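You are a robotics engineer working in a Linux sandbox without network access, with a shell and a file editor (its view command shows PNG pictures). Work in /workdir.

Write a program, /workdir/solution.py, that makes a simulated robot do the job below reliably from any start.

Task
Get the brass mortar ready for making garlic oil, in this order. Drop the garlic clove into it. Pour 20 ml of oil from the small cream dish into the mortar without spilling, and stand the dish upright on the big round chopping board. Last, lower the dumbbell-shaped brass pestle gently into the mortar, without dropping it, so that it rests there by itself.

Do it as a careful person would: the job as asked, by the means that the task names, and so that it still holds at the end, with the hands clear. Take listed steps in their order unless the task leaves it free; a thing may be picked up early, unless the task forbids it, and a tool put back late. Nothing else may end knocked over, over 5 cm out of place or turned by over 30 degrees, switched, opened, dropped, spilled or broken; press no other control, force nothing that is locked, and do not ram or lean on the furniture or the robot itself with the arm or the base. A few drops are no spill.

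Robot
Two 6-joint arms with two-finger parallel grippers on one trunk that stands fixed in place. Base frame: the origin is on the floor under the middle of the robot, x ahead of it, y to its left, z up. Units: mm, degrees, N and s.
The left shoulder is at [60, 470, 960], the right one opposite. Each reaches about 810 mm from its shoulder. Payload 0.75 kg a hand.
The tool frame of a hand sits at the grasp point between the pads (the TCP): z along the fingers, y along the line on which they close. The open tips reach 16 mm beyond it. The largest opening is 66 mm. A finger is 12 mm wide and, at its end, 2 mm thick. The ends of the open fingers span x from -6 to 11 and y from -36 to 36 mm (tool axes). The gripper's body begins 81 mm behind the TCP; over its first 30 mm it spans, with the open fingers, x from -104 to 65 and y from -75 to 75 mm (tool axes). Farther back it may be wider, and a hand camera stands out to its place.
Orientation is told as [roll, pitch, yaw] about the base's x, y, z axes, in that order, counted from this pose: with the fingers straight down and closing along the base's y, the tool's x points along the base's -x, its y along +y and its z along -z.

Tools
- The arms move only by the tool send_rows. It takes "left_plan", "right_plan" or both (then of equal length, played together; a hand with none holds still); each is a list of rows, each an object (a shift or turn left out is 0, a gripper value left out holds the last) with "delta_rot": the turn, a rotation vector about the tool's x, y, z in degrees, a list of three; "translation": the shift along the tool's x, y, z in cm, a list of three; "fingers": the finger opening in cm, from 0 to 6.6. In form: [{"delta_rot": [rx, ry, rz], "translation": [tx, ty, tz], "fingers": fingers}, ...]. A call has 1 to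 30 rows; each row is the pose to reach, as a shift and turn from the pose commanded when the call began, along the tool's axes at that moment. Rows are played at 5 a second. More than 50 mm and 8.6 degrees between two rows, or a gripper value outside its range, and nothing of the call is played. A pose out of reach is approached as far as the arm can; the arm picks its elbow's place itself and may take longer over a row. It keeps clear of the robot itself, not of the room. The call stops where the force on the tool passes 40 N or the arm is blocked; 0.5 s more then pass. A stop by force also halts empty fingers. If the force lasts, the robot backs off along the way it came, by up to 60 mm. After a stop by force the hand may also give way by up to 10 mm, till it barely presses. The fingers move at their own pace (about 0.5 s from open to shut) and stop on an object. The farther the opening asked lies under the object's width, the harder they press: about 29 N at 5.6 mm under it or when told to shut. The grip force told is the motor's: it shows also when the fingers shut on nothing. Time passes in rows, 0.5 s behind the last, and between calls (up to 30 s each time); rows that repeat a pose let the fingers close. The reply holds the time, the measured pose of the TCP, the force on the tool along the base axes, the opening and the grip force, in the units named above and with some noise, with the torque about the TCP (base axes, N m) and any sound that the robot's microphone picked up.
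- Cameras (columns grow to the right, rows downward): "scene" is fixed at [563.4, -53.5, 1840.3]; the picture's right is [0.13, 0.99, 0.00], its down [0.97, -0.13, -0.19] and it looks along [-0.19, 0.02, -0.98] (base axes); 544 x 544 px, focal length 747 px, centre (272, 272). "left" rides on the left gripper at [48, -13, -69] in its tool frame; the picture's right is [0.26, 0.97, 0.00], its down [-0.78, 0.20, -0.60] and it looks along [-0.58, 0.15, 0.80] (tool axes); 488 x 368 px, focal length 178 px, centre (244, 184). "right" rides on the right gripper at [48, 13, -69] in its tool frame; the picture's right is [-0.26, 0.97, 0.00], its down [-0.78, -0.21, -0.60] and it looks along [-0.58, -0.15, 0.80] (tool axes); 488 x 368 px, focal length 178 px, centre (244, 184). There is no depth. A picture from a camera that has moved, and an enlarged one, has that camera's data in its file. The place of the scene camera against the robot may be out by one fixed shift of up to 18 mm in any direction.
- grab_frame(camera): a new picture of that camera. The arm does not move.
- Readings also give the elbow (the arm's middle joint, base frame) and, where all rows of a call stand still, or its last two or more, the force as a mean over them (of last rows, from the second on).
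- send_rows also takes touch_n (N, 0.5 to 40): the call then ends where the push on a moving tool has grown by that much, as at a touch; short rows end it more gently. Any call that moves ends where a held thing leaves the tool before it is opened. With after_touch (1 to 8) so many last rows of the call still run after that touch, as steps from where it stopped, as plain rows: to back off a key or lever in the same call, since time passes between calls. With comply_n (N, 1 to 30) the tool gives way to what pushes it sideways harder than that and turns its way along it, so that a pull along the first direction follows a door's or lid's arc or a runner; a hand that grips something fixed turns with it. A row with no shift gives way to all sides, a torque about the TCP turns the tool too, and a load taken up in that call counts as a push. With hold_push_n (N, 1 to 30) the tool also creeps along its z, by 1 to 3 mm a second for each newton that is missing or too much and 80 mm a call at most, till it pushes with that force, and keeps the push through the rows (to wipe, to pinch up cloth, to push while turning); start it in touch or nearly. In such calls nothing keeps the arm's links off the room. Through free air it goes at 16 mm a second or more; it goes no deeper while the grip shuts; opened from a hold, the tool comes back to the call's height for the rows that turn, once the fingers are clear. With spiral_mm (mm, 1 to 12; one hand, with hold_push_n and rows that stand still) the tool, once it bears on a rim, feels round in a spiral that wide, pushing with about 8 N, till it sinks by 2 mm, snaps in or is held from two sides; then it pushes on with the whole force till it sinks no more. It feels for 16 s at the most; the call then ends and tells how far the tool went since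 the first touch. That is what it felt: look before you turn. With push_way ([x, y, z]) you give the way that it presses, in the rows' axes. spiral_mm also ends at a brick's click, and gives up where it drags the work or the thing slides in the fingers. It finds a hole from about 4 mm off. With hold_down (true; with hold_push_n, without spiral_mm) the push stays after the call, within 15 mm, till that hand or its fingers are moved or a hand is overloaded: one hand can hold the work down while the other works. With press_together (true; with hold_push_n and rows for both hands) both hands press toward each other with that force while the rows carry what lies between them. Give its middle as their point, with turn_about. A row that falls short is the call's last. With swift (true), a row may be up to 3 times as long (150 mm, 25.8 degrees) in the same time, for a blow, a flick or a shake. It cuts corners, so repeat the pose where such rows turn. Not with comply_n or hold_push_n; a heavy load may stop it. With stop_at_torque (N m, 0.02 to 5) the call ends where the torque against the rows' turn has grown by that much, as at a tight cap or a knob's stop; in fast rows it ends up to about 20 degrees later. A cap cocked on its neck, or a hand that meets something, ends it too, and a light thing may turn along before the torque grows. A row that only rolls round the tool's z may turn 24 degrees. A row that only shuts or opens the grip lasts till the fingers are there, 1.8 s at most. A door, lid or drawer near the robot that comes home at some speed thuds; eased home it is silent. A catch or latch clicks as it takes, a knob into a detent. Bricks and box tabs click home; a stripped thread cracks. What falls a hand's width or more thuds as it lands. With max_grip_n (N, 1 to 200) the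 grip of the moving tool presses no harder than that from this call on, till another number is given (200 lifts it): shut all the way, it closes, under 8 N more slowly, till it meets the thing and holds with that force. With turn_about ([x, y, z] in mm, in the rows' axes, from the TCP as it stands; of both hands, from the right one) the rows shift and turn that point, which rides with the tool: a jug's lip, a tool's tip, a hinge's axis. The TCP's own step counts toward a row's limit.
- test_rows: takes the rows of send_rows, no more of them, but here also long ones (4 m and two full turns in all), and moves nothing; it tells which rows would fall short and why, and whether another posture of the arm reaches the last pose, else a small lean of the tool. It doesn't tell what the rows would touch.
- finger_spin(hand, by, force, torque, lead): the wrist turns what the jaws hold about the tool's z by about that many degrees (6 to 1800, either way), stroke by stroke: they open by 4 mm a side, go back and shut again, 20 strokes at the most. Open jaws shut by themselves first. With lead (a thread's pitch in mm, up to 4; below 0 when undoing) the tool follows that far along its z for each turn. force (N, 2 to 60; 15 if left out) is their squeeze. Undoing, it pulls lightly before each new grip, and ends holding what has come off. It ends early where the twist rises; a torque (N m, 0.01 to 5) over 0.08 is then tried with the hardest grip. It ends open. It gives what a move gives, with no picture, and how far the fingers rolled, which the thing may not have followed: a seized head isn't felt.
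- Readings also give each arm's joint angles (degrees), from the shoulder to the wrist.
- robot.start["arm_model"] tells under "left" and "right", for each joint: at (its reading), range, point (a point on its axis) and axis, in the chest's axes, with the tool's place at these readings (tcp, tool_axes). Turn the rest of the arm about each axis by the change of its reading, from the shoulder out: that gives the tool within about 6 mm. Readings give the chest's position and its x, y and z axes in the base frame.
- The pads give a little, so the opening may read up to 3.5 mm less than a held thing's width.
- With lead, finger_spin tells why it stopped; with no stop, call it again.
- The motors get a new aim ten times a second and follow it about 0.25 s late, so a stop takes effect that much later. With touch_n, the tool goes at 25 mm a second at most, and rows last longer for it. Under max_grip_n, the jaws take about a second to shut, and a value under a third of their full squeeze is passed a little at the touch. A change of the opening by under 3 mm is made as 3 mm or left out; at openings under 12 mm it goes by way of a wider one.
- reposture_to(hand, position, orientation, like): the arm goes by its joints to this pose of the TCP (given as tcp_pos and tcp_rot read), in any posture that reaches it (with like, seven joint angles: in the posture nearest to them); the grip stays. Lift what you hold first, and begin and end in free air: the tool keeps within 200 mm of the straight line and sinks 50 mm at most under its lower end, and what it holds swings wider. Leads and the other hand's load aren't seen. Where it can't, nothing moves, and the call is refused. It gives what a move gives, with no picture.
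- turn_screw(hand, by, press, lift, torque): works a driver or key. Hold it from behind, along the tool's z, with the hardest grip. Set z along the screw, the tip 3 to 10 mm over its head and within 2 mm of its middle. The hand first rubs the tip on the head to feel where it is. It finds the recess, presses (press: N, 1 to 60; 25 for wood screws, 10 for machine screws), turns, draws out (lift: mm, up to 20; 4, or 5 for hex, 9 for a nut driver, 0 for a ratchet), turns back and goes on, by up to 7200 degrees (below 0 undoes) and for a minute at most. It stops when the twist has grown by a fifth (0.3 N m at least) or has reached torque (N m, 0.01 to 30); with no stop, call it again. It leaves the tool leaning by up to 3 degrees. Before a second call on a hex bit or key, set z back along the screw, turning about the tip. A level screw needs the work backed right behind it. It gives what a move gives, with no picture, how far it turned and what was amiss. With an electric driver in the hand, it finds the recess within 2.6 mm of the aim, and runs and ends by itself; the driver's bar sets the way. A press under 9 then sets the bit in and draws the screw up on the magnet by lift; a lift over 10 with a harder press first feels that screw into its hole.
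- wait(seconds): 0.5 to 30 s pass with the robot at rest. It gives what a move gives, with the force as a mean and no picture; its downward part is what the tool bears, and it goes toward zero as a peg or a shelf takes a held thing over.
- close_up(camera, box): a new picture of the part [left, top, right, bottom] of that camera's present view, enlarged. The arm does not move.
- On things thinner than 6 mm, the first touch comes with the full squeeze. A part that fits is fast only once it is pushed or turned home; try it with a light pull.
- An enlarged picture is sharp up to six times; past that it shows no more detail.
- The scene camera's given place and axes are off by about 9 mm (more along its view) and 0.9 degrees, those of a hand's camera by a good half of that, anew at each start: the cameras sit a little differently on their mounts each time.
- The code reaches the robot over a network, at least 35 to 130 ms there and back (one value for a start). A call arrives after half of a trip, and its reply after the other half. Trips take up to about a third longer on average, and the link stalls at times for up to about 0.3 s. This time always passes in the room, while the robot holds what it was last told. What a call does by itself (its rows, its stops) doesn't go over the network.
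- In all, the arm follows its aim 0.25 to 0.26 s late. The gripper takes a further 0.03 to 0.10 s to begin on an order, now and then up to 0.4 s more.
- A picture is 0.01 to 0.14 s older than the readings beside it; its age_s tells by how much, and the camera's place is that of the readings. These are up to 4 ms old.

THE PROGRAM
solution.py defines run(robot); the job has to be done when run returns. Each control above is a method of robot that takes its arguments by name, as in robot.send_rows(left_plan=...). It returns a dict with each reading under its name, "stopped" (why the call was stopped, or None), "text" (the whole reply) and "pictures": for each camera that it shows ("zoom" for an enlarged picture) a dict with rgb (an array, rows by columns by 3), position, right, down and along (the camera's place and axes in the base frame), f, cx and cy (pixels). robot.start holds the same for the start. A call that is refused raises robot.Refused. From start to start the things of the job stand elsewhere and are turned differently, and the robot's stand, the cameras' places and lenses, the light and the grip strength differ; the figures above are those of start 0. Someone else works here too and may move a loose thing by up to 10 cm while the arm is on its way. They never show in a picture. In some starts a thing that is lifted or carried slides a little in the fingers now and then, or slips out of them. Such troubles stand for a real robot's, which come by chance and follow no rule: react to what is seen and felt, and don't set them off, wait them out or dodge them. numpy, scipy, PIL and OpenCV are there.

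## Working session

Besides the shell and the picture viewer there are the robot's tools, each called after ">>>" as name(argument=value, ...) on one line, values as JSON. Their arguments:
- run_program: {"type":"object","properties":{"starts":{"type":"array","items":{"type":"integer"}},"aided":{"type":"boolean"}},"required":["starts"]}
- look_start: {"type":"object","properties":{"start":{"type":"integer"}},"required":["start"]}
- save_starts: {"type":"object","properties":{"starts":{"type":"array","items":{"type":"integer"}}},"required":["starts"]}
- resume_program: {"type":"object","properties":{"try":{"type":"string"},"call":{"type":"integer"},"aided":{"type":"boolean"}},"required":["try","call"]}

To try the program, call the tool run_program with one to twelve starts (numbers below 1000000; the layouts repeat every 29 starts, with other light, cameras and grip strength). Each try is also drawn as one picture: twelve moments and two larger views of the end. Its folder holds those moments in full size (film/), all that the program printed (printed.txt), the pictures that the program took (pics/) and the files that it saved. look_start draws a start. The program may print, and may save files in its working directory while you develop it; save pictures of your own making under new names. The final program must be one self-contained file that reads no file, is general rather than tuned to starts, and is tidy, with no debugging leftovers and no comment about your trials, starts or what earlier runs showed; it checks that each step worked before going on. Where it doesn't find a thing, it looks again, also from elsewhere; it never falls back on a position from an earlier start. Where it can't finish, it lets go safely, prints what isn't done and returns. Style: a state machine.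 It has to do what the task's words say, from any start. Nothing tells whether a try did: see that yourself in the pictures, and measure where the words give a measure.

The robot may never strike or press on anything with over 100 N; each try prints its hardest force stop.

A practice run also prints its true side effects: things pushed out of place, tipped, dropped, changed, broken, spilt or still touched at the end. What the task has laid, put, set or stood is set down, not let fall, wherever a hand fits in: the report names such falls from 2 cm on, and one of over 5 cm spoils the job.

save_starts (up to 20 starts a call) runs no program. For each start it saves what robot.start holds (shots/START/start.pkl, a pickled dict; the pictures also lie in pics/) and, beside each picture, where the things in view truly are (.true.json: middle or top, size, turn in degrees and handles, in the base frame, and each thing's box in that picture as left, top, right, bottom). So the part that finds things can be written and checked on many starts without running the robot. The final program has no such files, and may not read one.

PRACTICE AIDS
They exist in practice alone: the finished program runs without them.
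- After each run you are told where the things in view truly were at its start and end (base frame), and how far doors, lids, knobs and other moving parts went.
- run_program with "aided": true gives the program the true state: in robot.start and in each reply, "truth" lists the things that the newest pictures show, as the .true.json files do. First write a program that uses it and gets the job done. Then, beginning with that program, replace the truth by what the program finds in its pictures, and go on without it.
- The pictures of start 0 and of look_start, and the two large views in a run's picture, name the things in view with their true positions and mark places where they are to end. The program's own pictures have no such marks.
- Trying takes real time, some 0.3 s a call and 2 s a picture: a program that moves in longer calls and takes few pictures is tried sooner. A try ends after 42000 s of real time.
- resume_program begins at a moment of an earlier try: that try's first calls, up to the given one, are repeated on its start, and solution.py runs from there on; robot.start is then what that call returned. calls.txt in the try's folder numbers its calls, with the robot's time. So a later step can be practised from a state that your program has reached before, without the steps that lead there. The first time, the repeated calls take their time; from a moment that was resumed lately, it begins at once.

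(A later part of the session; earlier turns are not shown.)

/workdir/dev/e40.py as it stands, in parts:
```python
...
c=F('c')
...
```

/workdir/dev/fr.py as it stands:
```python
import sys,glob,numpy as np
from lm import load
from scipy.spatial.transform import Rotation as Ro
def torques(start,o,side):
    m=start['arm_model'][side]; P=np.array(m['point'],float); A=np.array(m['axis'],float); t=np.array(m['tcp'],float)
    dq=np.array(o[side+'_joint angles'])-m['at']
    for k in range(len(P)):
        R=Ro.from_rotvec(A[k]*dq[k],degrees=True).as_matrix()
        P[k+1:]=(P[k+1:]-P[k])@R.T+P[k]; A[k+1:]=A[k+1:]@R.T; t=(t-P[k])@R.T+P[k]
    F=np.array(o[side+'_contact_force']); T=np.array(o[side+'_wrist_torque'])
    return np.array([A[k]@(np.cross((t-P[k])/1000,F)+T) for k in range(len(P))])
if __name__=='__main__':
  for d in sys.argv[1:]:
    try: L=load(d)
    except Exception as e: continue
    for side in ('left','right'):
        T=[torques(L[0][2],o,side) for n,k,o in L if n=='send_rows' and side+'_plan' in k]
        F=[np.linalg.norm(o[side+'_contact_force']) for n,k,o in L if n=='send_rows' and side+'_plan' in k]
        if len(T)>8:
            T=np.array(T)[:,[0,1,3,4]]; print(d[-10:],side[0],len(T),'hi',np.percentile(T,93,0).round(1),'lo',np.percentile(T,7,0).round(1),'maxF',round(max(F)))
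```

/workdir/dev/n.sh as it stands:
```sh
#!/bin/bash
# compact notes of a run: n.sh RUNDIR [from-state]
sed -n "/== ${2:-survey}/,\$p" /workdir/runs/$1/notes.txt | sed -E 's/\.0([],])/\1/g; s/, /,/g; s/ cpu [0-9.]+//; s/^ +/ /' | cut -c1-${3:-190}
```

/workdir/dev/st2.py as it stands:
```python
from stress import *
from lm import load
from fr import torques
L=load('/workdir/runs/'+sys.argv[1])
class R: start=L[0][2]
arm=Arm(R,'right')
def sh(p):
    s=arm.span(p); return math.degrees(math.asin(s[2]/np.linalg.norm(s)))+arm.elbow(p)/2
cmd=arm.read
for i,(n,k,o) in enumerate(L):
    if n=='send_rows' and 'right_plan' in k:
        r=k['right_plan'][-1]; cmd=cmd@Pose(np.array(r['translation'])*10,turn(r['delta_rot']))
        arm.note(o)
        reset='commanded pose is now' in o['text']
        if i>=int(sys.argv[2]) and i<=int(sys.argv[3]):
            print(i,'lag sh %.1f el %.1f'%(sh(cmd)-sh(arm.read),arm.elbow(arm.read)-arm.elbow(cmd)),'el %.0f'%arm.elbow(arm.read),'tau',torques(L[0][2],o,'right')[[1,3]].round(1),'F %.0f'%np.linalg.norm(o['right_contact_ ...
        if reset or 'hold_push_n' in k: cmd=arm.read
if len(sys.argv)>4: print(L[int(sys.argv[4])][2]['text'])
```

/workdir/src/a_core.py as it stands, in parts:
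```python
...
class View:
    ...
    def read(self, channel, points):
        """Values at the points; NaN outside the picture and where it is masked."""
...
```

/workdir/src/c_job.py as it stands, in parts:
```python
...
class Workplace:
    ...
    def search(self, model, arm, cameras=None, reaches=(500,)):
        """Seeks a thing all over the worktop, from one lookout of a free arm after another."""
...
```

>>> run_program(starts=[1,3,5,2,6], aided=true)

```text
start 1: the program ran to its end; ended at 348 s after 257 calls; force stops 1, the hardest at 40 N; side effects: none; picture: runs/022_start1/film.png
truly, at the start (base frame, mm): garlic clove middle [483.0, 115.0, 874.0], turned -88.0 degrees; brass mortar middle [545.0, -5.0, 905.0], turned -90.0 degrees; oil dish middle [606.0, -257.0, 867.0], turned 73.0 degrees; chopping board middle [585.0, 85.0, 858.0], turned -90.0 degrees; pestle middle [655.0, -150.0, 934.0], turned -90.0 degrees; dish rag middle [479.0, -346.0, 868.0], its own corners [[519.0, -279.0, 854.0], [484.0, -366.0, 853.0], [414.0, -398.0, 826.0], [410.0, -254.0, 844.0]], 32% lying open
truly, at the end (base frame, mm): garlic clove middle [534.0, -28.0, 890.0], turned -157.0 degrees; brass mortar middle [545.0, -5.0, 905.0], turned -90.0 degrees; oil dish middle [475.0, 107.0, 883.0], turned 122.0 degrees; chopping board middle [585.0, 85.0, 858.0], turned -90.0 degrees; pestle middle [555.0, 10.0, 966.0], turned -74.0 degrees; chilli squeeze bottle middle [505.0, -448.0, 955.0], turned -90.0 degrees; dish rag middle [479.0, -346.0, 868.0], its own corners [[519.0, -279.0, 854.0], [484.0, -366.0, 853.0], [414.0, -398.0, 826.0], [410.0, -254.0, 844.0]], 32% lying open; spice jar middle [463.0, -578.0, 1280.0], turned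 -118.0 degrees; spice jar middle [515.0, -546.0, 1278.0], turned -115.0 degrees; spice jar lid middle [463.0, -578.0, 1327.0], turned -118.0 degrees; sink scraper middle [628.0, 396.0, 859.0], turned -88.0 degrees; water jug middle [695.0, -422.0, 1015.0], turned -90.0 degrees; freezer door middle [337.0, -765.0, 1005.0], turned to 0.0 degrees (shut 0.0, open 110.0)
truly, parts that move: cabinet drawer slides from 0 (shut) to 260 (open) mm: 0 at the start, 0 to 0 on the way, 0 at the end; freezer door turns from 0 (shut) to 110 (open) degrees: 0 at the start, 0 to 0 on the way, 0 at the end; tall cabinet door turns from 0 (shut) to 88 (open) degrees: 0 at the start, 0 to 0 on the way, 0 at the end
scenario stale
Could not pick up the clove: the clove has been moved.
Could not drop the clove into the mortar: the mortar has been moved.
Could not pick up the dish: the dish has been moved.
Could not pour the oil into the mortar: the mortar has been moved.
Could not pick up the pestle: the pestle has been moved.
Could not lower the pestle into the mortar: the right arm met too much force or was blocked.
Done: the mortar holds the clove, 21.0 ml of oil and the pestle.

start 3: the program ran to its end; ended at 265 s after 202 calls; force stops 0; side effects: none; picture: runs/022_start3/film.png
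truly, at the start (base frame, mm): garlic clove middle [483.0, 115.0, 874.0], turned -88.0 degrees; brass mortar middle [545.0, -5.0, 905.0], turned -90.0 degrees; oil dish middle [594.0, -273.0, 867.0], turned 174.0 degrees; chopping board middle [585.0, 85.0, 858.0], turned -90.0 degrees; pestle middle [655.0, -150.0, 934.0], turned -90.0 degrees; dish rag middle [479.0, -346.0, 868.0], its own corners [[519.0, -279.0, 854.0], [484.0, -366.0, 853.0], [414.0, -398.0, 826.0], [410.0, -254.0, 844.0]], 32% lying open
truly, at the end (base frame, mm): garlic clove middle [557.0, 14.0, 890.0], turned 57.0 degrees; brass mortar middle [545.0, -5.0, 905.0], turned -90.0 degrees; oil dish middle [466.0, 107.0, 883.0], turned -136.0 degrees; chopping board middle [585.0, 85.0, 858.0], turned -90.0 degrees; pestle middle [655.0, -146.0, 934.0], turned -90.0 degrees; chilli squeeze bottle middle [505.0, -448.0, 955.0], turned -90.0 degrees; dish rag middle [479.0, -346.0, 868.0], its own corners [[519.0, -279.0, 854.0], [484.0, -366.0, 853.0], [414.0, -398.0, 826.0], [410.0, -254.0, 844.0]], 32% lying open; spice jar middle [442.0, -640.0, 1278.0], turned -132.0 degrees; spice jar lid middle [434.0, -717.0, 1329.0], turned -138.0 degrees; water jug middle [695.0, -422.0, 1015.0], turned -90.0 degrees; sink scraper middle [628.0, 396.0, 859.0], turned -88.0 degrees; freezer door middle [337.0, -765.0, 1005.0], turned to 0.0 degrees (shut 0.0, open 110.0)
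truly, parts that move: cabinet drawer slides from 0 (shut) to 260 (open) mm: 0 at the start, 0 to 0 on the way, 0 at the end; tall cabinet door turns from 0 (shut) to 88 (open) degrees: 0 at the start, 0 to 0 on the way, 0 at the end; freezer door turns from 0 (shut) to 110 (open) degrees: 0 at the start, 0 to 0 on the way, 0 at the end
scenario drop
Could not drop the clove into the mortar: the clove is not in the fingers.
Could not see the clove in the mortar: the clove is not in the mortar.
Could not lower the pestle into the mortar: the pestle is not in the fingers.
Done: the mortar holds the clove, 19.5 ml of oil and the pestle.

start 5: the program ran to its end; ended at 251 s after 190 calls; force stops 0; side effects: none; picture: runs/022_start5/film.png
truly, at the start (base frame, mm): garlic clove middle [483.0, 115.0, 874.0], turned -88.0 degrees; brass mortar middle [545.0, -5.0, 905.0], turned -90.0 degrees; oil dish middle [622.0, -245.0, 867.0], turned 177.0 degrees; chopping board middle [585.0, 85.0, 858.0], turned -90.0 degrees; pestle middle [655.0, -150.0, 934.0], turned -90.0 degrees; dish rag middle [479.0, -346.0, 868.0], its own corners [[519.0, -279.0, 854.0], [484.0, -366.0, 853.0], [414.0, -398.0, 826.0], [410.0, -254.0, 844.0]], 32% lying open; chilli squeeze bottle middle [505.0, -448.0, 955.0], turned -90.0 degrees
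truly, at the end (base frame, mm): garlic clove middle [555.0, -24.0, 890.0], turned -22.0 degrees; brass mortar middle [545.0, -5.0, 905.0], turned -90.0 degrees; oil dish middle [471.0, 98.0, 883.0], turned -120.0 degrees; chopping board middle [585.0, 85.0, 858.0], turned -90.0 degrees; pestle middle [549.0, 7.0, 966.0], turned -74.0 degrees; chilli squeeze bottle middle [505.0, -448.0, 955.0], turned -90.0 degrees; dish rag middle [479.0, -346.0, 868.0], its own corners [[519.0, -279.0, 854.0], [484.0, -366.0, 853.0], [414.0, -398.0, 826.0], [410.0, -254.0, 844.0]], 32% lying open; spice jar middle [515.0, -546.0, 1278.0], turned -115.0 degrees; water jug middle [695.0, -422.0, 1015.0], turned -90.0 degrees; freezer door middle [337.0, -765.0, 1005.0], turned to 0.0 degrees (shut 0.0, open 110.0); sink scraper middle [628.0, 396.0, 859.0], turned -88.0 degrees
truly, parts that move: cabinet drawer slides from 0 (shut) to 260 (open) mm: 0 at the start, 0 to 0 on the way, 0 at the end; tall cabinet door turns from 0 (shut) to 88 (open) degrees: 0 at the start, 0 to 0 on the way, 0 at the end; freezer door turns from 0 (shut) to 110 (open) degrees: 0 at the start, 0 to 0 on the way, 0 at the end
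scenario slide
Done: the mortar holds the clove, 19.4 ml of oil and the pestle.

start 2: the program ran to its end; ended at 265 s after 216 calls; force stops 0; side effects: none; picture: runs/022_start2/film.png
truly, at the start (base frame, mm): garlic clove middle [483.0, 65.0, 874.0], turned -88.0 degrees; brass mortar middle [545.0, -55.0, 905.0], turned -90.0 degrees; oil dish middle [487.0, -228.0, 867.0], turned -161.0 degrees; chopping board middle [585.0, 35.0, 858.0], turned -90.0 degrees; pestle middle [655.0, -200.0, 934.0], turned -90.0 degrees; dish rag middle [479.0, -396.0, 868.0], its own corners [[519.0, -329.0, 854.0], [484.0, -416.0, 853.0], [414.0, -448.0, 826.0], [410.0, -304.0, 844.0]], 32% lying open; sink tap knob middle [723.0, 465.0, 1172.0], turned to 0.0 degrees (shut 0.0, open 120.0); chilli squeeze bottle middle [505.0, -498.0, 955.0], turned -90.0 degrees
truly, at the end (base frame, mm): garlic clove middle [539.0, -40.0, 890.0], turned -129.0 degrees; brass mortar middle [545.0, -55.0, 905.0], turned -90.0 degrees; oil dish middle [507.0, 78.0, 883.0], turned -156.0 degrees; chopping board middle [585.0, 35.0, 858.0], turned -90.0 degrees; pestle middle [558.0, -62.0, 966.0], turned -74.0 degrees; chilli squeeze bottle middle [505.0, -498.0, 955.0], turned -90.0 degrees; dish rag middle [479.0, -396.0, 868.0], its own corners [[519.0, -329.0, 854.0], [484.0, -416.0, 853.0], [414.0, -448.0, 826.0], [410.0, -304.0, 844.0]], 32% lying open; sink scraper middle [628.0, 346.0, 859.0], turned -88.0 degrees; water jug middle [695.0, -472.0, 1015.0], turned -90.0 degrees
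truly, parts that move: sink tap knob turns from 0 (shut) to 120 (open) degrees: 0 at the start, 0 to 0 on the way, 0 at the end; cabinet drawer slides from 0 (shut) to 260 (open) mm: 0 at the start, 0 to 0 on the way, 0 at the end; tall cabinet door turns from 0 (shut) to 88 (open) degrees: 0 at the start, 0 to 0 on the way, 0 at the end
scenario stale
Could not pick up the clove: the clove has been moved.
Could not drop the clove into the mortar: the mortar has been moved.
Could not pick up the dish: the dish has been moved.
Could not pour the oil into the mortar: the mortar has been moved.
Could not pick up the pestle: the pestle has been moved.
Done: the mortar holds the clove, 19.1 ml of oil and the pestle.

start 6: the program ran to its end; ended at 170 s after 135 calls; force stops 0; side effects: none; picture: runs/022_start6/film.png
truly, at the start (base frame, mm): garlic clove middle [483.0, 165.0, 874.0], turned -88.0 degrees; brass mortar middle [545.0, 45.0, 905.0], turned -90.0 degrees; oil dish middle [534.0, -119.0, 867.0], turned 103.0 degrees; chopping board middle [585.0, 135.0, 858.0], turned -90.0 degrees; pestle middle [655.0, -100.0, 934.0], turned -90.0 degrees; dish rag middle [479.0, -296.0, 868.0], its own corners [[519.0, -229.0, 854.0], [484.0, -316.0, 853.0], [414.0, -348.0, 826.0], [410.0, -204.0, 844.0]], 32% lying open; chilli squeeze bottle middle [505.0, -398.0, 955.0], turned -90.0 degrees
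truly, at the end (base frame, mm): garlic clove middle [455.0, 155.0, 874.0], turned -83.0 degrees; brass mortar middle [552.0, 37.0, 905.0], turned -89.0 degrees; oil dish middle [534.0, -119.0, 867.0], turned 103.0 degrees; chopping board middle [590.0, 127.0, 858.0], turned -89.0 degrees; pestle middle [655.0, -100.0, 934.0], turned -90.0 degrees; cabinet drawer middle [549.0, 183.0, 688.0], slid to 0.0 (shut 0.0, open 260.0); carrier bag middle [846.0, 80.0, 1236.0], turned -90.0 degrees; sink scraper middle [628.0, 446.0, 859.0], turned -88.0 degrees; carrier bag middle [856.0, 153.0, 1229.0], turned -77.0 degrees; dish rag middle [479.0, -296.0, 868.0], its own corners [[519.0, -229.0, 854.0], [484.0, -316.0, 853.0], [414.0, -348.0, 826.0], [410.0, -204.0, 844.0]], 32% lying open; chilli squeeze bottle middle [505.0, -398.0, 955.0], turned -90.0 degrees
truly, parts that move: cabinet drawer slides from 0 (shut) to 260 (open) mm: 0 at the start, 0 to 0 on the way, 0 at the end
scenario none
Could not pick up the clove: the clove is not in the fingers.
Could not pick up the clove: the clove is not in the fingers.
Could not pick up the clove: the clove is not in the fingers.
Could not pick up the clove: the clove is not in the fingers.
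Could not pick up the clove: the clove is not in the fingers.
Could not pick up the clove: the clove is not in the fingers.
Not done: pick up the clove; drop the clove into the mortar; see the clove in the mortar; pick up the dish; pour the oil into the mortar; stand the dish on the board; see the dish on the board; pick up the pestle; lower the pestle into the mortar; see the pestle rest in the mortar.
```

```bash
cd /workdir; ./dev/n.sh 022_start6 survey 185 | head -64
```

```text
== survey
 ? #1 board reach 500 merit [3.08,0.22,0.15,0.13,0.08] [600.6,120.5,849.9] moved [50.6,120.5,-0.1] tilt 0.56
 ? #2 board reach 12 merit [2.99] [600.6,120.5,849.3] moved [0.1,0.1,-0.5] tilt 0.47
 ? #3 mortar reach 500 merit [2.62,0.01,0,0] [560.6,29.7,864.4] moved [-40,-90.9,15.1] tilt 2.07
 ? #4 mortar reach 12 merit [2.76] [560.3,31.4,868.4] moved [-0.3,1.7,4] tilt 1.1
 ? #5 dish reach 500 merit [2.45,0.2,0.17] [548.1,-132.9,881.3] moved [-52.5,-253.5,32] tilt 1.62
 ? #6 dish reach 12 merit [2.17] [548.6,-134.9,877.2] moved [0.5,-2,-4.1] tilt 0.54
 ? #7 pestle reach 500 merit [1.86,0.48,0.43,0.35,0.33,0.31,0.18] [669.7,-114.9,849.9] moved [69.1,-235.4,0.6] tilt 0.49
 ? #8 pestle reach 12 merit [1.86] [668.3,-111.5,859.6] moved [-1.5,3.4,9.7] tilt 1.06
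 #9 l n14 d [-156.2,29.3,116.3] -> [416.5,156.4,1036.7] [-0.4,-15.6,-40.9] F [2.4,-3.1,7.9] op 66.0 0.1 q [41,12,80,0,72,0]  t 8.2
 cal left [2.88,6.17,-12.53] 0.83
 ? #11 mortar reach 12 merit [2.75] [560.1,31.2,868] moved [-0.2,-0.2,2.7] tilt 1.22
 ? #12 mortar reach 60 merit [1.96] [548.1,26.8,870.2] moved [-12,-4.4,4.9] tilt 1.39
 ? #13 mortar reach 12 merit [2.19] [544.2,29.6,874.1] moved [-3.9,2.8,3.9] tilt 3.19
== pick_clove
 ? #14 clove reach 178.0 merit [1.44,1.07,0.93,0.83] [480.7,158.6,872] moved [-98.1,32.4,23.6] tilt 0.18
 ? #15 clove reach 12 merit [1.65] [479.5,160.1,872.3] moved [-1.1,1.5,0.3] tilt 0.25
 #16 l n11 d [1.4,69.2,87.5] -> [475.9,194.9,946.7] [1.6,-26.9,-88.8] F [-17.5,7.5,-3] op 66.0 0.1 q [24,21,87,27,61,-75]  t 13.6
 cal left [2.88,6.17,-12.53] 0.83
 ? #18 clove reach 30 merit [1.79] [485.7,156.5,871.5] moved [6.1,-3.6,-0.8] tilt 0.67
 ? #19 clove reach 12 merit [1.49] [485.2,159.6,872.2] moved [-0.4,3.1,0.7] tilt 0.44
 #20 l n5 d [-2.3,6.6,41.8] -> [486.4,175.9,912.4] [2.2,-27.7,-86.5] F [-7.7,4.2,3.1] op 50.1 0.0 q [26,26,87,28,54,-74]  t 16.0
 ? #21 clove reach 12 merit [1.45] [485.3,157.6,872.3] moved [0.1,-2,0.1] tilt 0.39
 #22 l n4 d [-1,-3.8,33] -> [487.6,158.2,888.7] [2.1,-28.5,-78.1] F [1,1.8,8] op 50.1 0.2 q [29,27,90,28,46,-66]  t 17.7
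 #23 l n1 d [4,-2.5,3.6] -> [487.7,158.6,888.5] [1.9,-28.4,-77.1] F [1.6,3.1,12.3] op 50.4 0.9 q [29,27,90,28,45,-64]  t 18.5
 #24 l n1 d [3.6,-2.7,3.5] -> [487.4,158.5,888.5] [2.1,-28.6,-77.2] F [11.9,-3.7,16.9] op 49.8 0.0 q [29,27,90,28,45,-65]  t 19.4
 #25 l n1 d [3.7,-2.4,3.5] -> [487.3,158.5,888.4] [2.1,-28.6,-77.2] F [5,0,16.7] op 49.5 0.1 q [29,27,90,28,45,-65]  t 20.2
 #26 l n1 d [3.6,-2.3,3.5] -> [487.1,158.5,888.4] [2,-28.5,-77] F [9.2,-2.7,18.5] op 48.9 0.1 q [29,27,90,28,45,-64]  t 21.0
 ? #27 clove reach 12 merit [1.32] [486.2,160,875.2] moved [0.8,2.4,2.9] tilt 0.75
 #28 l n1 d [4.1,-0.7,-0.1] -> [486.7,158.8,888.4] [1.8,-28,-76.2] F [16.7,-7.4,16.7] op 48.6 0.0 q [29,27,90,27,45,-63]  t 22.2
 #29 l n1 d [3.8,-0.3,0.2] -> [486.4,159.4,888.3] [1.8,-28.2,-75.1] F [21.4,-11.1,19.8] op 48.6 0.0 q [29,26,91,27,44,-62]  t 23.0
 #30 l n1 d [3.2,-0.1,0.4] -> [486.1,160.1,888.3] [1.8,-28.4,-74.5] F [16.3,-10.7,18] op 48.3 0.1 q [29,26,91,27,44,-62]  t 23.8
 #31 l n1 d [2.5,0,0.7] -> [485.4,160.4,888.2] [1.7,-28.3,-74.6] F [6.6,-7.3,16] op 48.6 0.1 q [29,26,91,27,44,-62]  t 24.7
 ? #32 clove reach 12 merit [1.46] [485.5,162.4,876.6] moved [-0.7,2.3,1.4] tilt 0.25
 #33 l n2 d [0,0,0] -> [483,161,888.1] [1.8,-28,-75.6] F [8.9,-7.8,21.2] op 43.5 6.0 q [29,26,92,27,44,-63]  t 30.8
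RELEASE clove [483.1,163.02,876.53] tilt 0.28
 #34 l n2 d [0,0,0] -> [483,160.4,888.5] [1.9,-28.1,-76] F [6.1,-2.6,1.8] op 66.0 0.0 q [29,26,92,27,44,-63]  t 32.7
!! the clove is not in the fingers
 #35 l n11 d [-22.4,1.9,-64.6] -> [463.4,183.8,905.5] [0.5,-27,-75.1] F [-1.6,0.6,-9.6] op 66.0 0.1 q [28,20,97,27,47,-63]  t 35.5
== pick_clove
 ? #36 clove reach 178.0 merit [1.6,1.17,0.82,0.81] [485.9,161.7,874.6] moved [-92.9,35.5,26.3] tilt 0.62
 ? #37 clove reach 12 merit [1.64] [485.2,162.7,876.1] moved [-0.6,1.1,1.5] tilt 0.84
 #38 l n3 d [-16.1,21,-47.5] -> [481.9,197.1,954] [2,-27.9,-84.1] F [-1.3,-0.9,-8.5] op 66.0 0.0 q [24,20,88,27,59,-71]  t 38.6
 cal left [2.88,6.17,-12.53] 0.83
 ? #40 clove reach 30 merit [1.79] [485.4,158.3,871.7] moved [0.2,-4.4,-4.4] tilt 0.53
 ? #41 clove reach 12 merit [1.61] [485,160.9,872.3] moved [-0.4,2.5,0.6] tilt 0.38
 #42 l n6 d [1,-1.7,48.4] -> [485.1,177.1,930.4] [3.5,-28.1,-88.5] F [-13.8,7.9,0.2] op 50.1 0.1 q [26,24,87,28,56,-75]  t 41.2
 #43 l n3 d [7.8,-2.1,18] -> [485.7,173.9,912.6] [2.6,-27.7,-88.1] F [-8.5,5.7,1.8] op 50.1 0.0 q [26,26,87,28,55,-75]  t 42.5
 ? #44 clove reach 12 merit [1.49] [484.8,156.7,871.5] moved [-0.2,-4.2,-0.8] tilt 0.06
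 #45 l n4 d [0.4,-3.4,33.4] -> [487.7,158,888.4] [1.9,-28.4,-76.8] F [7.6,0.2,13.7] op 50.7 1.5 q [29,27,90,28,45,-64]  t 44.2
 #46 l n1 d [3.9,-3.3,4.2] -> [487.5,158.1,888.4] [2,-28.4,-76.5] F [8.4,0.3,15.9] op 50.4 0.5 q [29,27,90,28,45,-64]  t 45.0
 #47 l n1 d [3.8,-3.1,4.3] -> [487.2,158,888.5] [2.4,-28.7,-76.7] F [11.1,0,19.1] op 49.8 0.0 q [29,27,91,28,44,-64]  t 45.9
 #48 l n1 d [3.9,-2.9,4.4] -> [486.9,157.9,888.3] [2.3,-28.6,-76.7] F [1.5,3.6,16.5] op 49.2 0.1 q [29,27,91,28,44,-64]  t 46.7
 #49 l n1 d [3.8,-2.5,4.2] -> [486.5,157.9,888.2] [2.1,-28.6,-76.6] F [-5.1,6.9,15.4] op 48.6 0.1 q [29,27,91,28,44,-64]  t 47.6
 ? #50 clove reach 12 merit [1.32] [486.1,159.1,874.2] moved [1.3,2.4,2.7] tilt 0.62
 #51 l n2 d [4.1,-0.4,0.9] -> [486.5,159.1,888.1] [1.7,-28,-72.2] F [15.2,-2.3,26.2] op 49.2 0.0 q [30,26,92,26,43,-58]  t 49.0
 #52 l n2 d [3,-0.5,1.3] -> [486.2,160.1,888.2] [1.7,-28.1,-70.7] F [17.9,-4.9,27.6] op 49.2 0.1 q [30,26,92,25,42,-56]  t 50.0
 #53 l n1 d [2.2,-0.5,1.9] -> [486.2,160.2,888.1] [1.6,-28.3,-70.4] F [17.1,-5,29.5] op 49.2 0.1 q [30,26,92,26,42,-56]  t 50.9
 #54 l n1 d [2.1,-0.5,1.9] -> [486.2,160.4,888.1] [1.6,-28.5,-70.4] F [12.9,-4,29.3] op 49.2 0.0 q [30,26,92,26,42,-57]  t 51.7
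 #55 l n1 d [1.9,-0.6,1.9] -> [486.2,160.4,888.1] [1.6,-28.5,-70.4] F [8.4,-2.1,29.1] op 49.2 0.1 q [30,26,92,26,42,-57]  t 52.5
 ? #56 clove reach 12 merit [1.54] [485,162.8,876.8] moved [-1.1,3.6,2.6] tilt 0.24
 #57 l n2 d [0,0,0] -> [486,160.4,888.1] [1.5,-28.5,-70.3] F [7.6,-1.6,27.4] op 49.2 6.5 q [30,26,93,26,42,-57]  t 58.7
RELEASE clove [484.81,162.74,876.82] tilt 0.09
 #58 l n2 d [0,0,0] -> [481.9,157.5,887.9] [1.2,-28.2,-70.7] F [4.1,-2.5,31.2] op 64.8 0.0 q [30,26,93,26,42,-57]  t 59.9
```

```bash
cd /workdir; ./dev/n.sh 022_start3 set_pestle 175 | head -40; echo; ./dev/n.sh 022_start1 set_pestle 175 | grep -v '?' | head -14
```

```text
== set_pestle
 ? #182 mortar reach 40 merit [2.19] [547.9,-4.9,862.9] moved [4,-3.2,-2.1] tilt 1.18
 ? #183 mortar reach 12 merit [2.11] [544.1,-1.9,864.9] moved [-3.7,2.9,2] tilt 0.1
 #184 r n2 d [-9.9,-0.2,-6.8] -> [654.6,-149.1,966] [-1.3,-54.8,49.4] F [-8.4,-3.1,-3.2] op 21.3 32.4 q [22,39,66,43,31,-55]  t 240.3 TRUE [656,-150,934] 0
 #185 r n2 d [-9.8,-0.2,-6.8] -> [652.6,-147.9,966.5] [-1,-54.4,49.7] F [-11.7,-3.8,-8.4] op 21.3 32.3 q [22,39,66,43,32,-55]  t 241.2 TRUE [654,-149,934] 0
 #186 r n2 d [-9.4,-0.2,-6.6] -> [653.6,-147.4,967.5] [-1.2,-54.7,49.6] F [3.9,1.6,-9.1] op 21.3 32.4 q [22,39,66,43,31,-55]  t 242.2 TRUE [655,-148,935] 0
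 #187 r n2 d [-8.6,-0.2,-6] -> [653,-146.1,973.2] [-1.4,-55.3,50.2] F [24.6,9.7,-6.3] op 21.3 32.3 q [22,38,66,44,31,-56]  t 243.2 TRUE [654,-147,941] 1
INJECT drop pestle
 #188 r n2 d [0,0,0] -> [653,-146.2,985.3] [-2,-56.3,50.6] F [8.2,3.4,-5.5] op 40.5 0.1 q [22,37,66,44,31,-56]  t 244.3
 #189 r n10 d [2.8,-0.3,-49.9] -> [627.8,-177.3,1016.8] [-2.5,-57.2,50.7] F [19.8,9.2,-0.6] op 40.5 0.2 q [20,28,76,48,31,-61]  t 246.9
 #190 r n2 d [0,0,0] -> [627,-177.3,1017] [-2.5,-57.2,50.8] F [21.3,7.9,-1.3] op 0.0 23.3 q [20,28,76,48,31,-61]  t 248.1
 #191 r n6 d [-35.7,0.4,-27.9] -> [621.9,-181.7,1057.5] [-5.4,-60.2,53.3] F [10.1,3.9,-4.2] op 0.0 22.8 q [20,24,76,48,32,-61]  t 249.9
RELEASE pestle [632.19,-173.78,941.98] tilt 5.5
 #192 r n2 d [0,0,0] -> [621.7,-181,1058.8] [-4.8,-60.5,52.7] F [3.9,2.9,-5.7] op 25.1 0.1 q [20,24,76,49,32,-61]  t 251.1
!! the pestle is not in the fingers
 #193 l n10 d [-34.4,-1.4,-54.5] -> [406.8,131,1051.4] [-1.7,-47.5,-43.4] F [2.1,-2.5,-8.7] op 66.0 0.0 q [44,-2,107,3,28,-2]  t 253.6
 #194 l n7 d [-23.1,-1.6,-70.2] -> [380.7,157.4,1117.2] [-1.8,-47.8,-43.2] F [1.6,-3.1,-8.8] op 66.0 0.1 q [44,-11,104,2,40,-2]  t 255.6
== check_pestle
 #195 l n5 d [37.6,9.4,116.5] -> [430.6,120.5,1029.4] [-2.3,-50.5,-42.6] F [-5.7,3.6,3.1] op 66.0 0.0 q [42,2,107,7,20,-7]  t 257.3
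 ? #196 mortar reach 40 merit [2.21] [546.4,-5,863.7] moved [2.5,-2.9,-1.3] tilt 0.59
 ? #197 mortar reach 12 merit [2.31] [543.6,-2.3,865.6] moved [-2.8,2.7,2] tilt 0.05
 ? #198 mortar reach 40 merit [2.18] [546.2,-4.7,863.4] moved [2.6,-2.5,-2.1] tilt 0.55
 ? #199 mortar reach 12 merit [2.34] [543.4,-2.1,865.5] moved [-2.8,2.6,2.1] tilt 0.11
 ? #200 pestle reach 21 merit [1.92] [640,-121.5,955.3] moved [67.8,-71.7,-11.1] tilt 38.12
 #201 r n14 d [99.1,127.2,-331.4] -> [297.3,-349.2,1137.7] [-2.4,-17.6,28] F [9.3,4.6,7.4] op 25.1 0.0 q [29,-27,103,-3,87,1]  t 261.9
 #202 l n11 d [74.3,75.6,-260.9] -> [307.1,349.8,1122.8] [-2.8,-17.9,-26] F [3.4,-2.7,-7.4] op 66.0 0.0 q [23,-26,105,4,83,-3]  t 264.8

== set_pestle
 #229 r n6 d [-36.5,-1.5,-26.7] -> [654.5,-146.6,970.5] [-3.6,-54.9,11.4] F [10.3,8.3,-10.2] op 21.3 22.7 q [35,39,64,-44,33,54]  t 293.8 TRUE [655,-150,935] 1
 #230 r n6 d [-36.5,-1.8,-26.7] -> [654.2,-147.1,973.2] [-4.2,-55,11.9] F [-4.2,-4,-1.4] op 21.3 22.7 q [35,39,64,-44,34,54] stopped in row 6 (right hand): the force on the to
!! the right arm met too much force or was blocked
== set_pestle
 #233 r n10 d [-36.4,-2.2,-26.8] -> [653.4,-147.6,983] [-4.2,-55.5,11.8] F [15.4,13,-8] op 21.3 22.5 q [35,38,64,-44,34,53]  t 299.0 TRUE [654,-151,948] 1
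 #234 r n10 d [-36.3,-2.4,-26.9] -> [651.4,-149.5,1025.4] [-2.1,-58.9,10.1] F [2.7,0.7,-15] op 21.3 22.6 q [35,35,64,-45,34,53]  t 301.7 TRUE [654,-152,990] 4
 #235 r n10 d [-36.2,-2.3,-27] -> [646.7,-151.5,1069.8] [0.1,-62.5,8.2] F [3.5,1.1,-13.2] op 21.3 22.2 q [35,31,64,-46,34,53]  t 304.3 TRUE [651,-153,1034] 8
 #236 r n8 d [-29.3,-1.9,-21.5] -> [640.9,-154.2,1106.7] [2.7,-65.5,6.1] F [5.7,2.6,-11.9] op 21.3 22.4 q [36,28,63,-46,34,53]  t 306.6 TRUE [647,-154,1071] 11
 #237 r n30 d [44.7,166.3,-58.8] -> [537.1,-4.5,1128.6] [3,-65,21.2] F [-11.6,-13.3,-5.6] op 21.3 22.7 q [51,30,56,-40,39,47]  t 313.4 TRUE [543,-3,1093] 10
 #238 r n4 d [1,7.1,-0.6] -> [534.4,1.1,1127.4] [2.8,-64.9,22.2] F [-14.9,-22.7,-12.8] op 21.3 22.1 q [52,30,55,-40,39,46]  t 314.9 TRUE [540,3,1092] 10
 #242 r n14 d [44.4,1.1,32] -> [541.8,11,1079.3] [2.4,-63.1,22.6] F [-0.6,0.4,2.3] op 21.3 22.7 q [52,34,57,-42,36,50]  t 319.4 TRUE [547,12,1043] 8
 #246 r n15 d [47.5,-2.9,29.9] -> [547.1,11,1022.5] [-1.7,-57.7,26] F [-8.8,-9.3,-2.2] op 21.3 22.7 q [51,38,58,-40,37,48]  t 324.2 TRUE [550,9,987] 3
 #247 r n18 d [0,0,0] -> [548.6,10.5,1002.7] [-1.5,-58.2,25.7] F [4.4,5.4,4.5] op 21.3 22.2 q [51,39,61,-44,34,53]  t 328.5 TRUE [551,8,967] 3
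```

```bash
cd /workdir; cat > dev/cl1.py <<'EOF'
import glob,re,sys
for d in sorted(sum((glob.glob('/workdir/runs/'+p) for p in sys.argv[1:]),[])):
    N=open(d+'/notes.txt').read()
    if '== pick_clove' not in N: continue
    S=N.split('== pick_clove')[1].split('\n==')[0].split('\n')
    cal=[l for l in S if 'cal left' in l]
    mv=[re.search(r'd (\[.*?\]) -> (\[.*?\]) (\[.*?\]) F (\[.*?\]) op ([\d.]+) ([\d.]+)',l) for l in S]
    mv=[[eval(g) for g in m.groups()] for m in mv if m]
    k=[i for i,m in enumerate(mv) if m[0]==[0,0,0]]
    if not k: continue
    k=k[0]; j=max(i for i in range(k) if mv[i][0][2]>20)
    cz=[re.search(r'\] (\[.*?\]) moved',l) for l in S if '? #' in l and 'reach 12' in l]
    print(d.split('/')[-1].replace('start',''),cal[0][9:] if cal else '','clove z',[eval(c.group(1))[2] for c in cz if c][:6],'tcp z',[m[1][2] for m in mv[j:k+1]],'Fz',[round(m[3][2]) for m in mv[j:k+1]],'lean %.0f'%mv[k][2][1],'op',mv[k][4])
EOF
python3 dev/cl1.py '01[678]_*' '02[12]_*'
```

```text
016_1  [-0.07, -4.58, 1.45] 0.82 clove z [873.0, 876.6, 878.2, 880.1, 880.8] tcp z [891.4, 889.5, 888.5, 888.7, 888.8, 888.8, 888.9, 888.7] Fz [6, 8, 6, 2, 0, 3, 0, 0] lean -26 op 17.3
016_2  [2.74, 0.65, 4.46] 0.71 clove z [868.9, 870.5, 871.0, 871.8] tcp z [883.2, 882.3] Fz [4, 4] lean -24 op 16.9
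016_4  [-1.91, 2.79, -2.78] 0.92 clove z [868.7, 870.7, 871.4, 873.1, 873.0] tcp z [885.6, 885.5, 885.4, 885.6, 885.6, 885.6, 885.5, 885.5, 885.3, 885.6, 884.6] Fz [3, 6, 7, 7, 12, 7, 11, 14, 14, 13, 15] lean -25 op 17.3
016_5  [0.78, -1.76, -4.66] 0.86 clove z [877.6, 877.7, 876.9, 876.2] tcp z [888.8, 885.9] Fz [6, 3] lean -25 op 17.1
016_6  [3.45, 6.19, -12.75] 0.79 clove z [877.5, 879.1, 878.5, 878.1] tcp z [889.6, 888.3] Fz [6, 1] lean -26 op 17.4
016_7  [8.31, -3.47, -12.65] 0.53 clove z [881.6, 882.3, 881.1, 878.8] tcp z [891.0, 888.7] Fz [4, 6] lean -24 op 14.4
017_1008  [-4.73, 6.63, 4.64] 0.69 clove z [873.9, 873.1, 871.6, 870.1, 869.9] tcp z [882.8, 879.9, 879.8] Fz [4, 12, 5] lean -22 op 17.0
017_2009  [-1.89, -1.12, -4.93] 0.96 clove z [878.2, 878.4, 878.2, 880.2, 880.0] tcp z [888.7, 889.9, 890.1] Fz [3, -1, 3] lean -28 op 16.7
017_3010  [-1.4, 6.1, 1.69] 0.78 clove z [877.4, 879.1, 879.8, 879.8] tcp z [889.2, 889.4, 889.3] Fz [3, -2, 3] lean -25 op 16.8
017_4011  [0.78, -0.76, -4.06] 0.68 clove z [876.4, 878.6, 878.5, 878.1] tcp z [887.8, 887.8, 888.5, 888.6, 888.8] Fz [5, 2, 2, -2, 3] lean -26 op 16.8
017_5012  [5.67, -0.02, -9.79] 0.88 clove z [875.3, 874.4, 873.7, 872.5] tcp z [882.1, 884.3, 885.7] Fz [1, 1, 0] lean -22 op 16.3
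017_6  [3.19, 6.29, -12.78] 0.78 clove z [877.6, 878.7, 878.2, 877.7] tcp z [890.6, 888.4] Fz [5, 7] lean -27 op 17.4
017_7014  [-9.43, -2.57, 5.1] 0.92 clove z [869.8, 869.4, 868.7, 869.7, 870.8] tcp z [881.7, 881.8, 881.2] Fz [3, 3, 1] lean -26 op 17.3
018_1008  [-4.36, 6.62, 4.55] 0.61 clove z [869.0, 868.3, 867.8, 868.6] tcp z [880.8, 880.1] Fz [5, 5] lean -24 op 17.0
018_19  [-1.24, -0.7, -2.5] 0.94 clove z [876.3, 876.2, 877.3, 876.3, 876.5, 876.5] tcp z [887.1, 887.1, 886.9, 886.8] Fz [3, 1, 1, 0] lean -26 op 16.8
018_6  [2.81, 5.91, -12.47] 0.85 clove z [874.9, 874.9, 875.0, 875.5] tcp z [888.4, 888.1, 888.3] Fz [5, 6, 7] lean -27 op 16.8
018_6013  [-0.97, 0.72, -5.73] 0.71 clove z [872.4, 872.7, 872.5, 872.6, 873.0, 873.1] tcp z [886.1, 886.5, 886.6, 886.2, 886.2, 883.2, 883.3, 883.6, 883.6, 883.1] Fz [8, 7, 4, 5, 8, 8, 8, 8, 8, 7] lean -24 op 17.0
021_11615  [0.47, 1.23, 1.65] 0.86 clove z [876.2, 872.8, 871.7, 872.4] tcp z [881.8, 881.8, 881.9] Fz [6, 4, 6] lean -23 op 16.9
021_14516  [-4.5, -4.09, 18.06] 0.88 clove z [878.9, 878.2, 877.2, 878.8, 880.3] tcp z [890.3, 890.9] Fz [1, 4] lean -26 op 16.9
021_17417  [-1.54, 3.78, -0.82] 0.81 clove z [868.1, 867.6, 868.6, 867.4, 866.9, 870.6] tcp z [882.4, 882.3, 882.3, 882.3, 882.4, 881.8] Fz [12, 16, 16, 14, 12, 17] lean -24 op 16.0
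021_20318  [2.85, 1.4, 1.99] 0.67 clove z [876.2, 876.8, 876.8, 877.6] tcp z [892.6, 887.6, 887.7, 887.4] Fz [4, 8, 8, 4] lean -27 op 16.8
021_23220  [-3.0, 1.81, -9.61] 0.88 clove z [874.7, 873.4, 872.4, 872.3] tcp z [889.1, 883.4, 882.9] Fz [6, 8, 11] lean -24 op 17.3
021_26121  [6.45, 6.53, -8.46] 0.74 clove z [873.6, 875.3, 876.0, 878.1] tcp z [892.7, 889.4, 889.4, 889.4, 889.5, 889.4] Fz [5, 11, 10, 7, 8, 11] lean -27 op 17.6
021_29026  [0.38, -1.63, -3.56] 0.63 clove z [873.1, 872.5, 873.7, 876.1, 877.1] tcp z [891.1, 886.7, 886.5, 886.2, 886.4, 885.8] Fz [6, 5, 9, 8, 8, 12] lean -25 op 17.1
021_2911  [-1.05, 2.41, -5.88] 0.76 clove z [880.0, 877.8, 875.8, 874.3] tcp z [887.9, 887.4] Fz [3, 0] lean -24 op 15.4
021_31927  [-8.02, 0.52, 5.15] 0.93 clove z [875.5, 875.5, 873.1, 871.0, 873.8] tcp z [884.7, 884.7, 884.6, 884.5, 884.8, 883.9] Fz [2, 11, 12, 6, 7, 11] lean -27 op 17.3
021_34828  [-3.94, 6.96, 3.45] 0.64 clove z [872.2, 873.3, 872.0, 871.5, 872.4] tcp z [887.4, 884.3, 884.4, 884.5, 884.4, 884.3] Fz [5, 11, 7, 10, 9, 10] lean -25 op 16.9
021_5812  [-9.14, 0.26, 2.05] 0.88 clove z [873.3, 872.3, 874.0, 876.3] tcp z [887.3, 887.0] Fz [6, 6] lean -26 op 16.7
021_8714  [-11.18, -6.16, 8.11] 0.84 clove z [874.7, 872.6, 870.2, 872.5, 872.5] tcp z [884.2, 882.5, 882.3, 881.9, 882.2, 882.2, 882.6, 882.2] Fz [6, 12, 2, 2, 0, 2, 4, 3] lean -23 op 17.0
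022_3  [-7.55, 1.1, 2.47] 0.9 clove z [873.4, 872.0, 875.2, 878.3, 879.3] tcp z [889.2, 889.0, 889.0, 889.1, 889.1, 889.1, 889.5, 889.0] Fz [11, 16, 17, 15, 16, 16, 9, 11] lean -27 op 17.2
022_5  [1.32, -1.33, -4.39] 0.97 clove z [875.8, 874.5, 874.0, 874.6] tcp z [888.8, 885.1, 884.9] Fz [6, 8, 4] lean -25 op 17.3
022_6  [2.88, 6.17, -12.53] 0.83 clove z [872.3, 872.2, 872.3, 875.2, 876.6] tcp z [888.7, 888.5, 888.5, 888.4, 888.4, 888.4, 888.3, 888.3, 888.2, 888.1] Fz [8, 12, 17, 17, 18, 17, 20, 18, 16, 21] lean -28 op 43.5
```

```bash
cd /workdir/dev; python3 st2.py 022_start1 215 238 | cut -c1-120; for s in 2 3 5; do echo; python3 st2.py 022_start$s 150 230 | grep -A8 "max_grip_n': 7" | cut -c1-100; done; grep -A16 '== set_pestle' ../runs/022_start5/notes.txt | tail -12 | cut -c1-200; grep RELEASE ../runs/022_start5/notes.txt
```

```text
217 lag sh -0.3 el 1.8 el 75 tau [-0.8  3.7] F 18 [2.6 1.3 7.6]  {}
221 lag sh -0.2 el 1.5 el 66 tau [-0.3  4.3] F 20 [3.1 1.2 7.4]  {}
223 lag sh 0.1 el 0.8 el 53 tau [0.2 4.5] F 23 [ 2.3 -0.5  7.2]  {}
225 lag sh 0.3 el 0.6 el 53 tau [-0.2  2. ] F 11 [0.8 0.6 7.5]  {'max_grip_n': 7}
226 lag sh 0.3 el 0.5 el 53 tau [-1.1  1.5] F 12 [0.7 0.6 7.5]  {'max_grip_n': 200}
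229 lag sh 3.7 el 1.0 el 53 tau [7.3 2.3] F 17 [-0.3  0.7 51.5]  {}
230 lag sh 7.0 el 1.5 el 53 tau [0.6 1.3] F 6 [-3.9 -0.8 93.8] RESET {}
233 lag sh 2.7 el 0.4 el 53 tau [6.1 0.2] F 22 [-0.3  0.1 35.4]  {}
234 lag sh 2.7 el 0.8 el 53 tau [9.9 6.1] F 15 [-2.2 -0.1 38. ]  {}
235 lag sh 2.7 el 0.8 el 52 tau [8.9 5.4] F 14 [-4.  -1.6 38.3]  {}
236 lag sh 2.5 el 1.0 el 52 tau [8.5 4.8] F 13 [-5.3 -2.8 36.8]  {}
237 lag sh -0.7 el 1.3 el 45 tau [1.1 4.1] F 19 [3.2 2.  2.1]  {}
238 lag sh -0.7 el 1.5 el 44 tau [3.7 7.3] F 30 [2.  2.5 2.9]  {}

188 lag sh 0.3 el 0.5 el 59 tau [-0.5  2.8] F 15 [1.7 1.8 7.7]  {'max_grip_n': 7}
189 lag sh 0.3 el 0.4 el 59 tau [-0.5  2.8] F 15 [1.6 1.7 7.7]  {'max_grip_n': 200}
192 lag sh 4.0 el 0.5 el 59 tau [6.2 0.5] F 20 [-0.7  1.5 50.5]  {}
193 lag sh 4.1 el 0.7 el 59 tau [8.4 4.4] F 14 [-3.7  0.5 53.1]  {}
194 lag sh 3.8 el 0.8 el 58 tau [7.8 4.2] F 13 [-5.8 -1.1 50.5]  {}
195 lag sh 3.8 el 0.8 el 58 tau [8.5 4.6] F 14 [-8.9 -2.2 49.8]  {}
196 lag sh 2.2 el 1.4 el 59 tau [6.1 6.3] F 15 [-4.9 -0.3 35.7]  {}
200 lag sh 0.8 el 0.0 el 60 tau [-1.6 -1.8] F 5 [ 0.  -0.9 10.8]  {}
201 lag sh 0.9 el -0.0 el 61 tau [-0.8 -0.6] F 2 [-0.2 -0.3 11.4]  {}

180 lag sh 0.2 el 0.7 el 55 tau [-0.8  3.9] F 23 [1.  3.6 7.8]  {'max_grip_n': 7}
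181 lag sh 0.3 el 0.8 el 55 tau [-1.1 -0.2] F 3 [0.3 3.4 8. ]  {'max_grip_n': 200}
184 lag sh 1.2 el 0.7 el 55 tau [2. 3.] F 10 [ 0.4  3.4 20. ]  {}
185 lag sh 2.1 el 0.7 el 54 tau [5.3 5.8] F 15 [ 2.2  2.1 31.5]  {}
186 lag sh 3.0 el 0.7 el 54 tau [6.1 3.2] F 10 [ 0.7  1.3 41.9]  {}
187 lag sh 3.5 el 0.7 el 54 tau [ 4.8 -1.9] F 27 [ 0.8 -0.3 46.7]  {}
188 lag sh 2.5 el 0.6 el 54 tau [4.1 1.1] F 10 [ 0.8 -0.2 34.6]  {}
189 lag sh 2.7 el -0.5 el 65 tau [ 1.4 -3.9] F 22 [-4.  -1.8 26.1]  {}
190 lag sh 2.5 el -0.3 el 65 tau [ 2.  -3.6] F 23 [-3.2 -1.8 25.9]  {}

158 lag sh 2.8 el 0.9 el 54 tau [ 0.  -2.2] F 13 [-0.2  1.2 39.4]  {'max_grip_n': 7}
159 lag sh 2.8 el 0.9 el 54 tau [ 0.2 -2.8] F 17 [-0.2  0.8 39.5]  {'max_grip_n': 200}
162 lag sh 2.8 el 0.9 el 54 tau [3.7 0.2] F 13 [-0.4  1.  38.8]  {}
163 lag sh 2.8 el 1.6 el 53 tau [5.2 3.3] F 8 [-0.1  0.5 42.6]  {}
164 lag sh 2.7 el 1.5 el 52 tau [5.  3.4] F 8 [-0.3 -0.2 41.3]  {}
165 lag sh 2.6 el 1.3 el 52 tau [ 0.3 -1.2] F 8 [-1.1  1.1 38.3]  {'max_grip_n': 7}
166 lag sh 2.6 el 1.2 el 52 tau [-0.   0.1] F 1 [-1.1  1.1 38.1]  {'max_grip_n': 200}
167 lag sh 3.7 el 1.6 el 52 tau [7.  2.3] F 16 [-3.6 -0.9 55.4]  {}
168 lag sh 3.8 el 1.6 el 52 tau [7.8 4.2] F 12 [-6.4 -3.2 56.7]  {}
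169 lag sh 3.8 el 1.5 el 52 tau [9.1 5.8] F 14 [-8.5 -6.3 55.3]  {}
170 lag sh 0.9 el 1.7 el 51 tau [1.7 4.7] F 22 [-1.1 -0.1 23.7]  {}
174 lag sh 0.5 el 2.6 el 47 tau [1.4 5.2] F 27 [ 1.  -0.9 23.9]  {}
178 lag sh 0.7 el 1.0 el 47 tau [-0.6 -0.8] F 3 [-0.9  1.1 17.1]  {}
179 lag sh 1.0 el 0.9 el 49 tau [-0.9 -0.9] F 3 [-0.8  1.1 18.9]  {}
   #163 r n5 d [-18.6, -0.8, -7.4] -> [646.0, -130.9, 991.3] [-6.2, -67.9, 4.0] F [-0.1, -0.3, -8.0] op 40.5 0.0 q [41, 41, 65, -74, 42, 86]  t 211.3
   #164 r n1 d [-4.0, 0.1, -0.3] -> [647.2, -130.1, 996.4] [-6.1, -68.0, 4.0] F [0.2, -2.2, -7.8] op 40.5 0.1 q [41, 41, 64, -73, 42, 85]  t 212.1
   #165 r n2 d [0.0, 0.0, 0.0] -> [648.0, -131.4, 999.4] [-6.8, -68.4, 4.4] F [6.0, 5.5, 0.2] op 22.9 7.1 q [41, 41, 64, -74, 42, 85]  t 214.3 TRUE [655.0, -149.0, 934.0] 0
   #166 r n2 d [0.0, 0.0, 0.0] -> [648.0, -131.4, 999.6] [-6.2, -68.4, 3.7] F [-0.1, -0.9, -0.1] op 22.5 24.6 q [41, 41, 63, -74, 42, 85]  t 215.3 TRUE [655.0, -149.0, 934.0] 0
   #167 r n6 d [-40.9, -3.1, -18.8] -> [646.0, -132.5, 1027.2] [-2.4, -70.1, 0.3] F [9.5, 9.5, -9.0] op 22.5 24.8 q [41, 39, 63, -74, 42, 85]  t 217.2 TRUE [655.0, -148.0, 962.0] 2
   #168 r n6 d [-40.8, -2.9, -19.1] -> [641.4, -134.5, 1070.2] [3.0, -73.2, -4.8] F [4.9, 3.2, -10.9] op 22.5 25.1 q [41, 35, 63, -74, 43, 85]  t 219.1 TRUE [654.0, -148.0, 1005.0] 6
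   #169 r n6 d [-40.8, -3.1, -19.1] -> [633.6, -137.3, 1115.3] [12.4, -76.1, -13.7] F [1.7, 1.0, -13.6] op 22.5 24.1 q [42, 32, 63, -74, 43, 84]  t 220.9 TRUE [650.0, -149.0, 1050.0] 9
   #170 r n21 d [62.0, 146.6, -100.8] -> [519.8, 9.2, 1117.8] [9.7, -76.7, 4.6] F [-10.1, -17.6, -7.5] op 22.5 24.6 q [58, 32, 62, -75, 44, 84]  t 225.7 TRUE [536.0, 1.0, 1053.0] 8
 ? #171 mortar reach 40 merit [1.88] [540.3, 6.0, 863.4] moved [4.9, -4.2, -2.8] tilt 1.32 cpu 0.04
 ? #172 mortar reach 12 merit [1.82] [536.7, 7.8, 865.9] moved [-3.7, 1.8, 2.5] tilt 0.95 cpu 0.04
 ? #173 pestle reach 12 merit [1.74] [534.6, 25.1, 973.7] moved [-1.4, 2.1, -13.8] tilt 8.57 cpu 0.05
   #174 r n3 d [12.3, -2.1, 13.5] -> [528.5, 11.5, 1102.8] [1.4, -73.9, 12.5] F [-14.1, -21.3, -7.6] op 22.5 24.4 q [57, 35, 58, -70, 44, 78]  t 227.8 TRUE [542.0, 2.0, 1037.0] 5
RELEASE clove [552.54, -19.35, 951.56] tilt 26.1
RELEASE dish [466.36, 104.85, 897.96] tilt 4.4
RELEASE pestle [536.63, 23.2, 885.26] tilt 2.39
```

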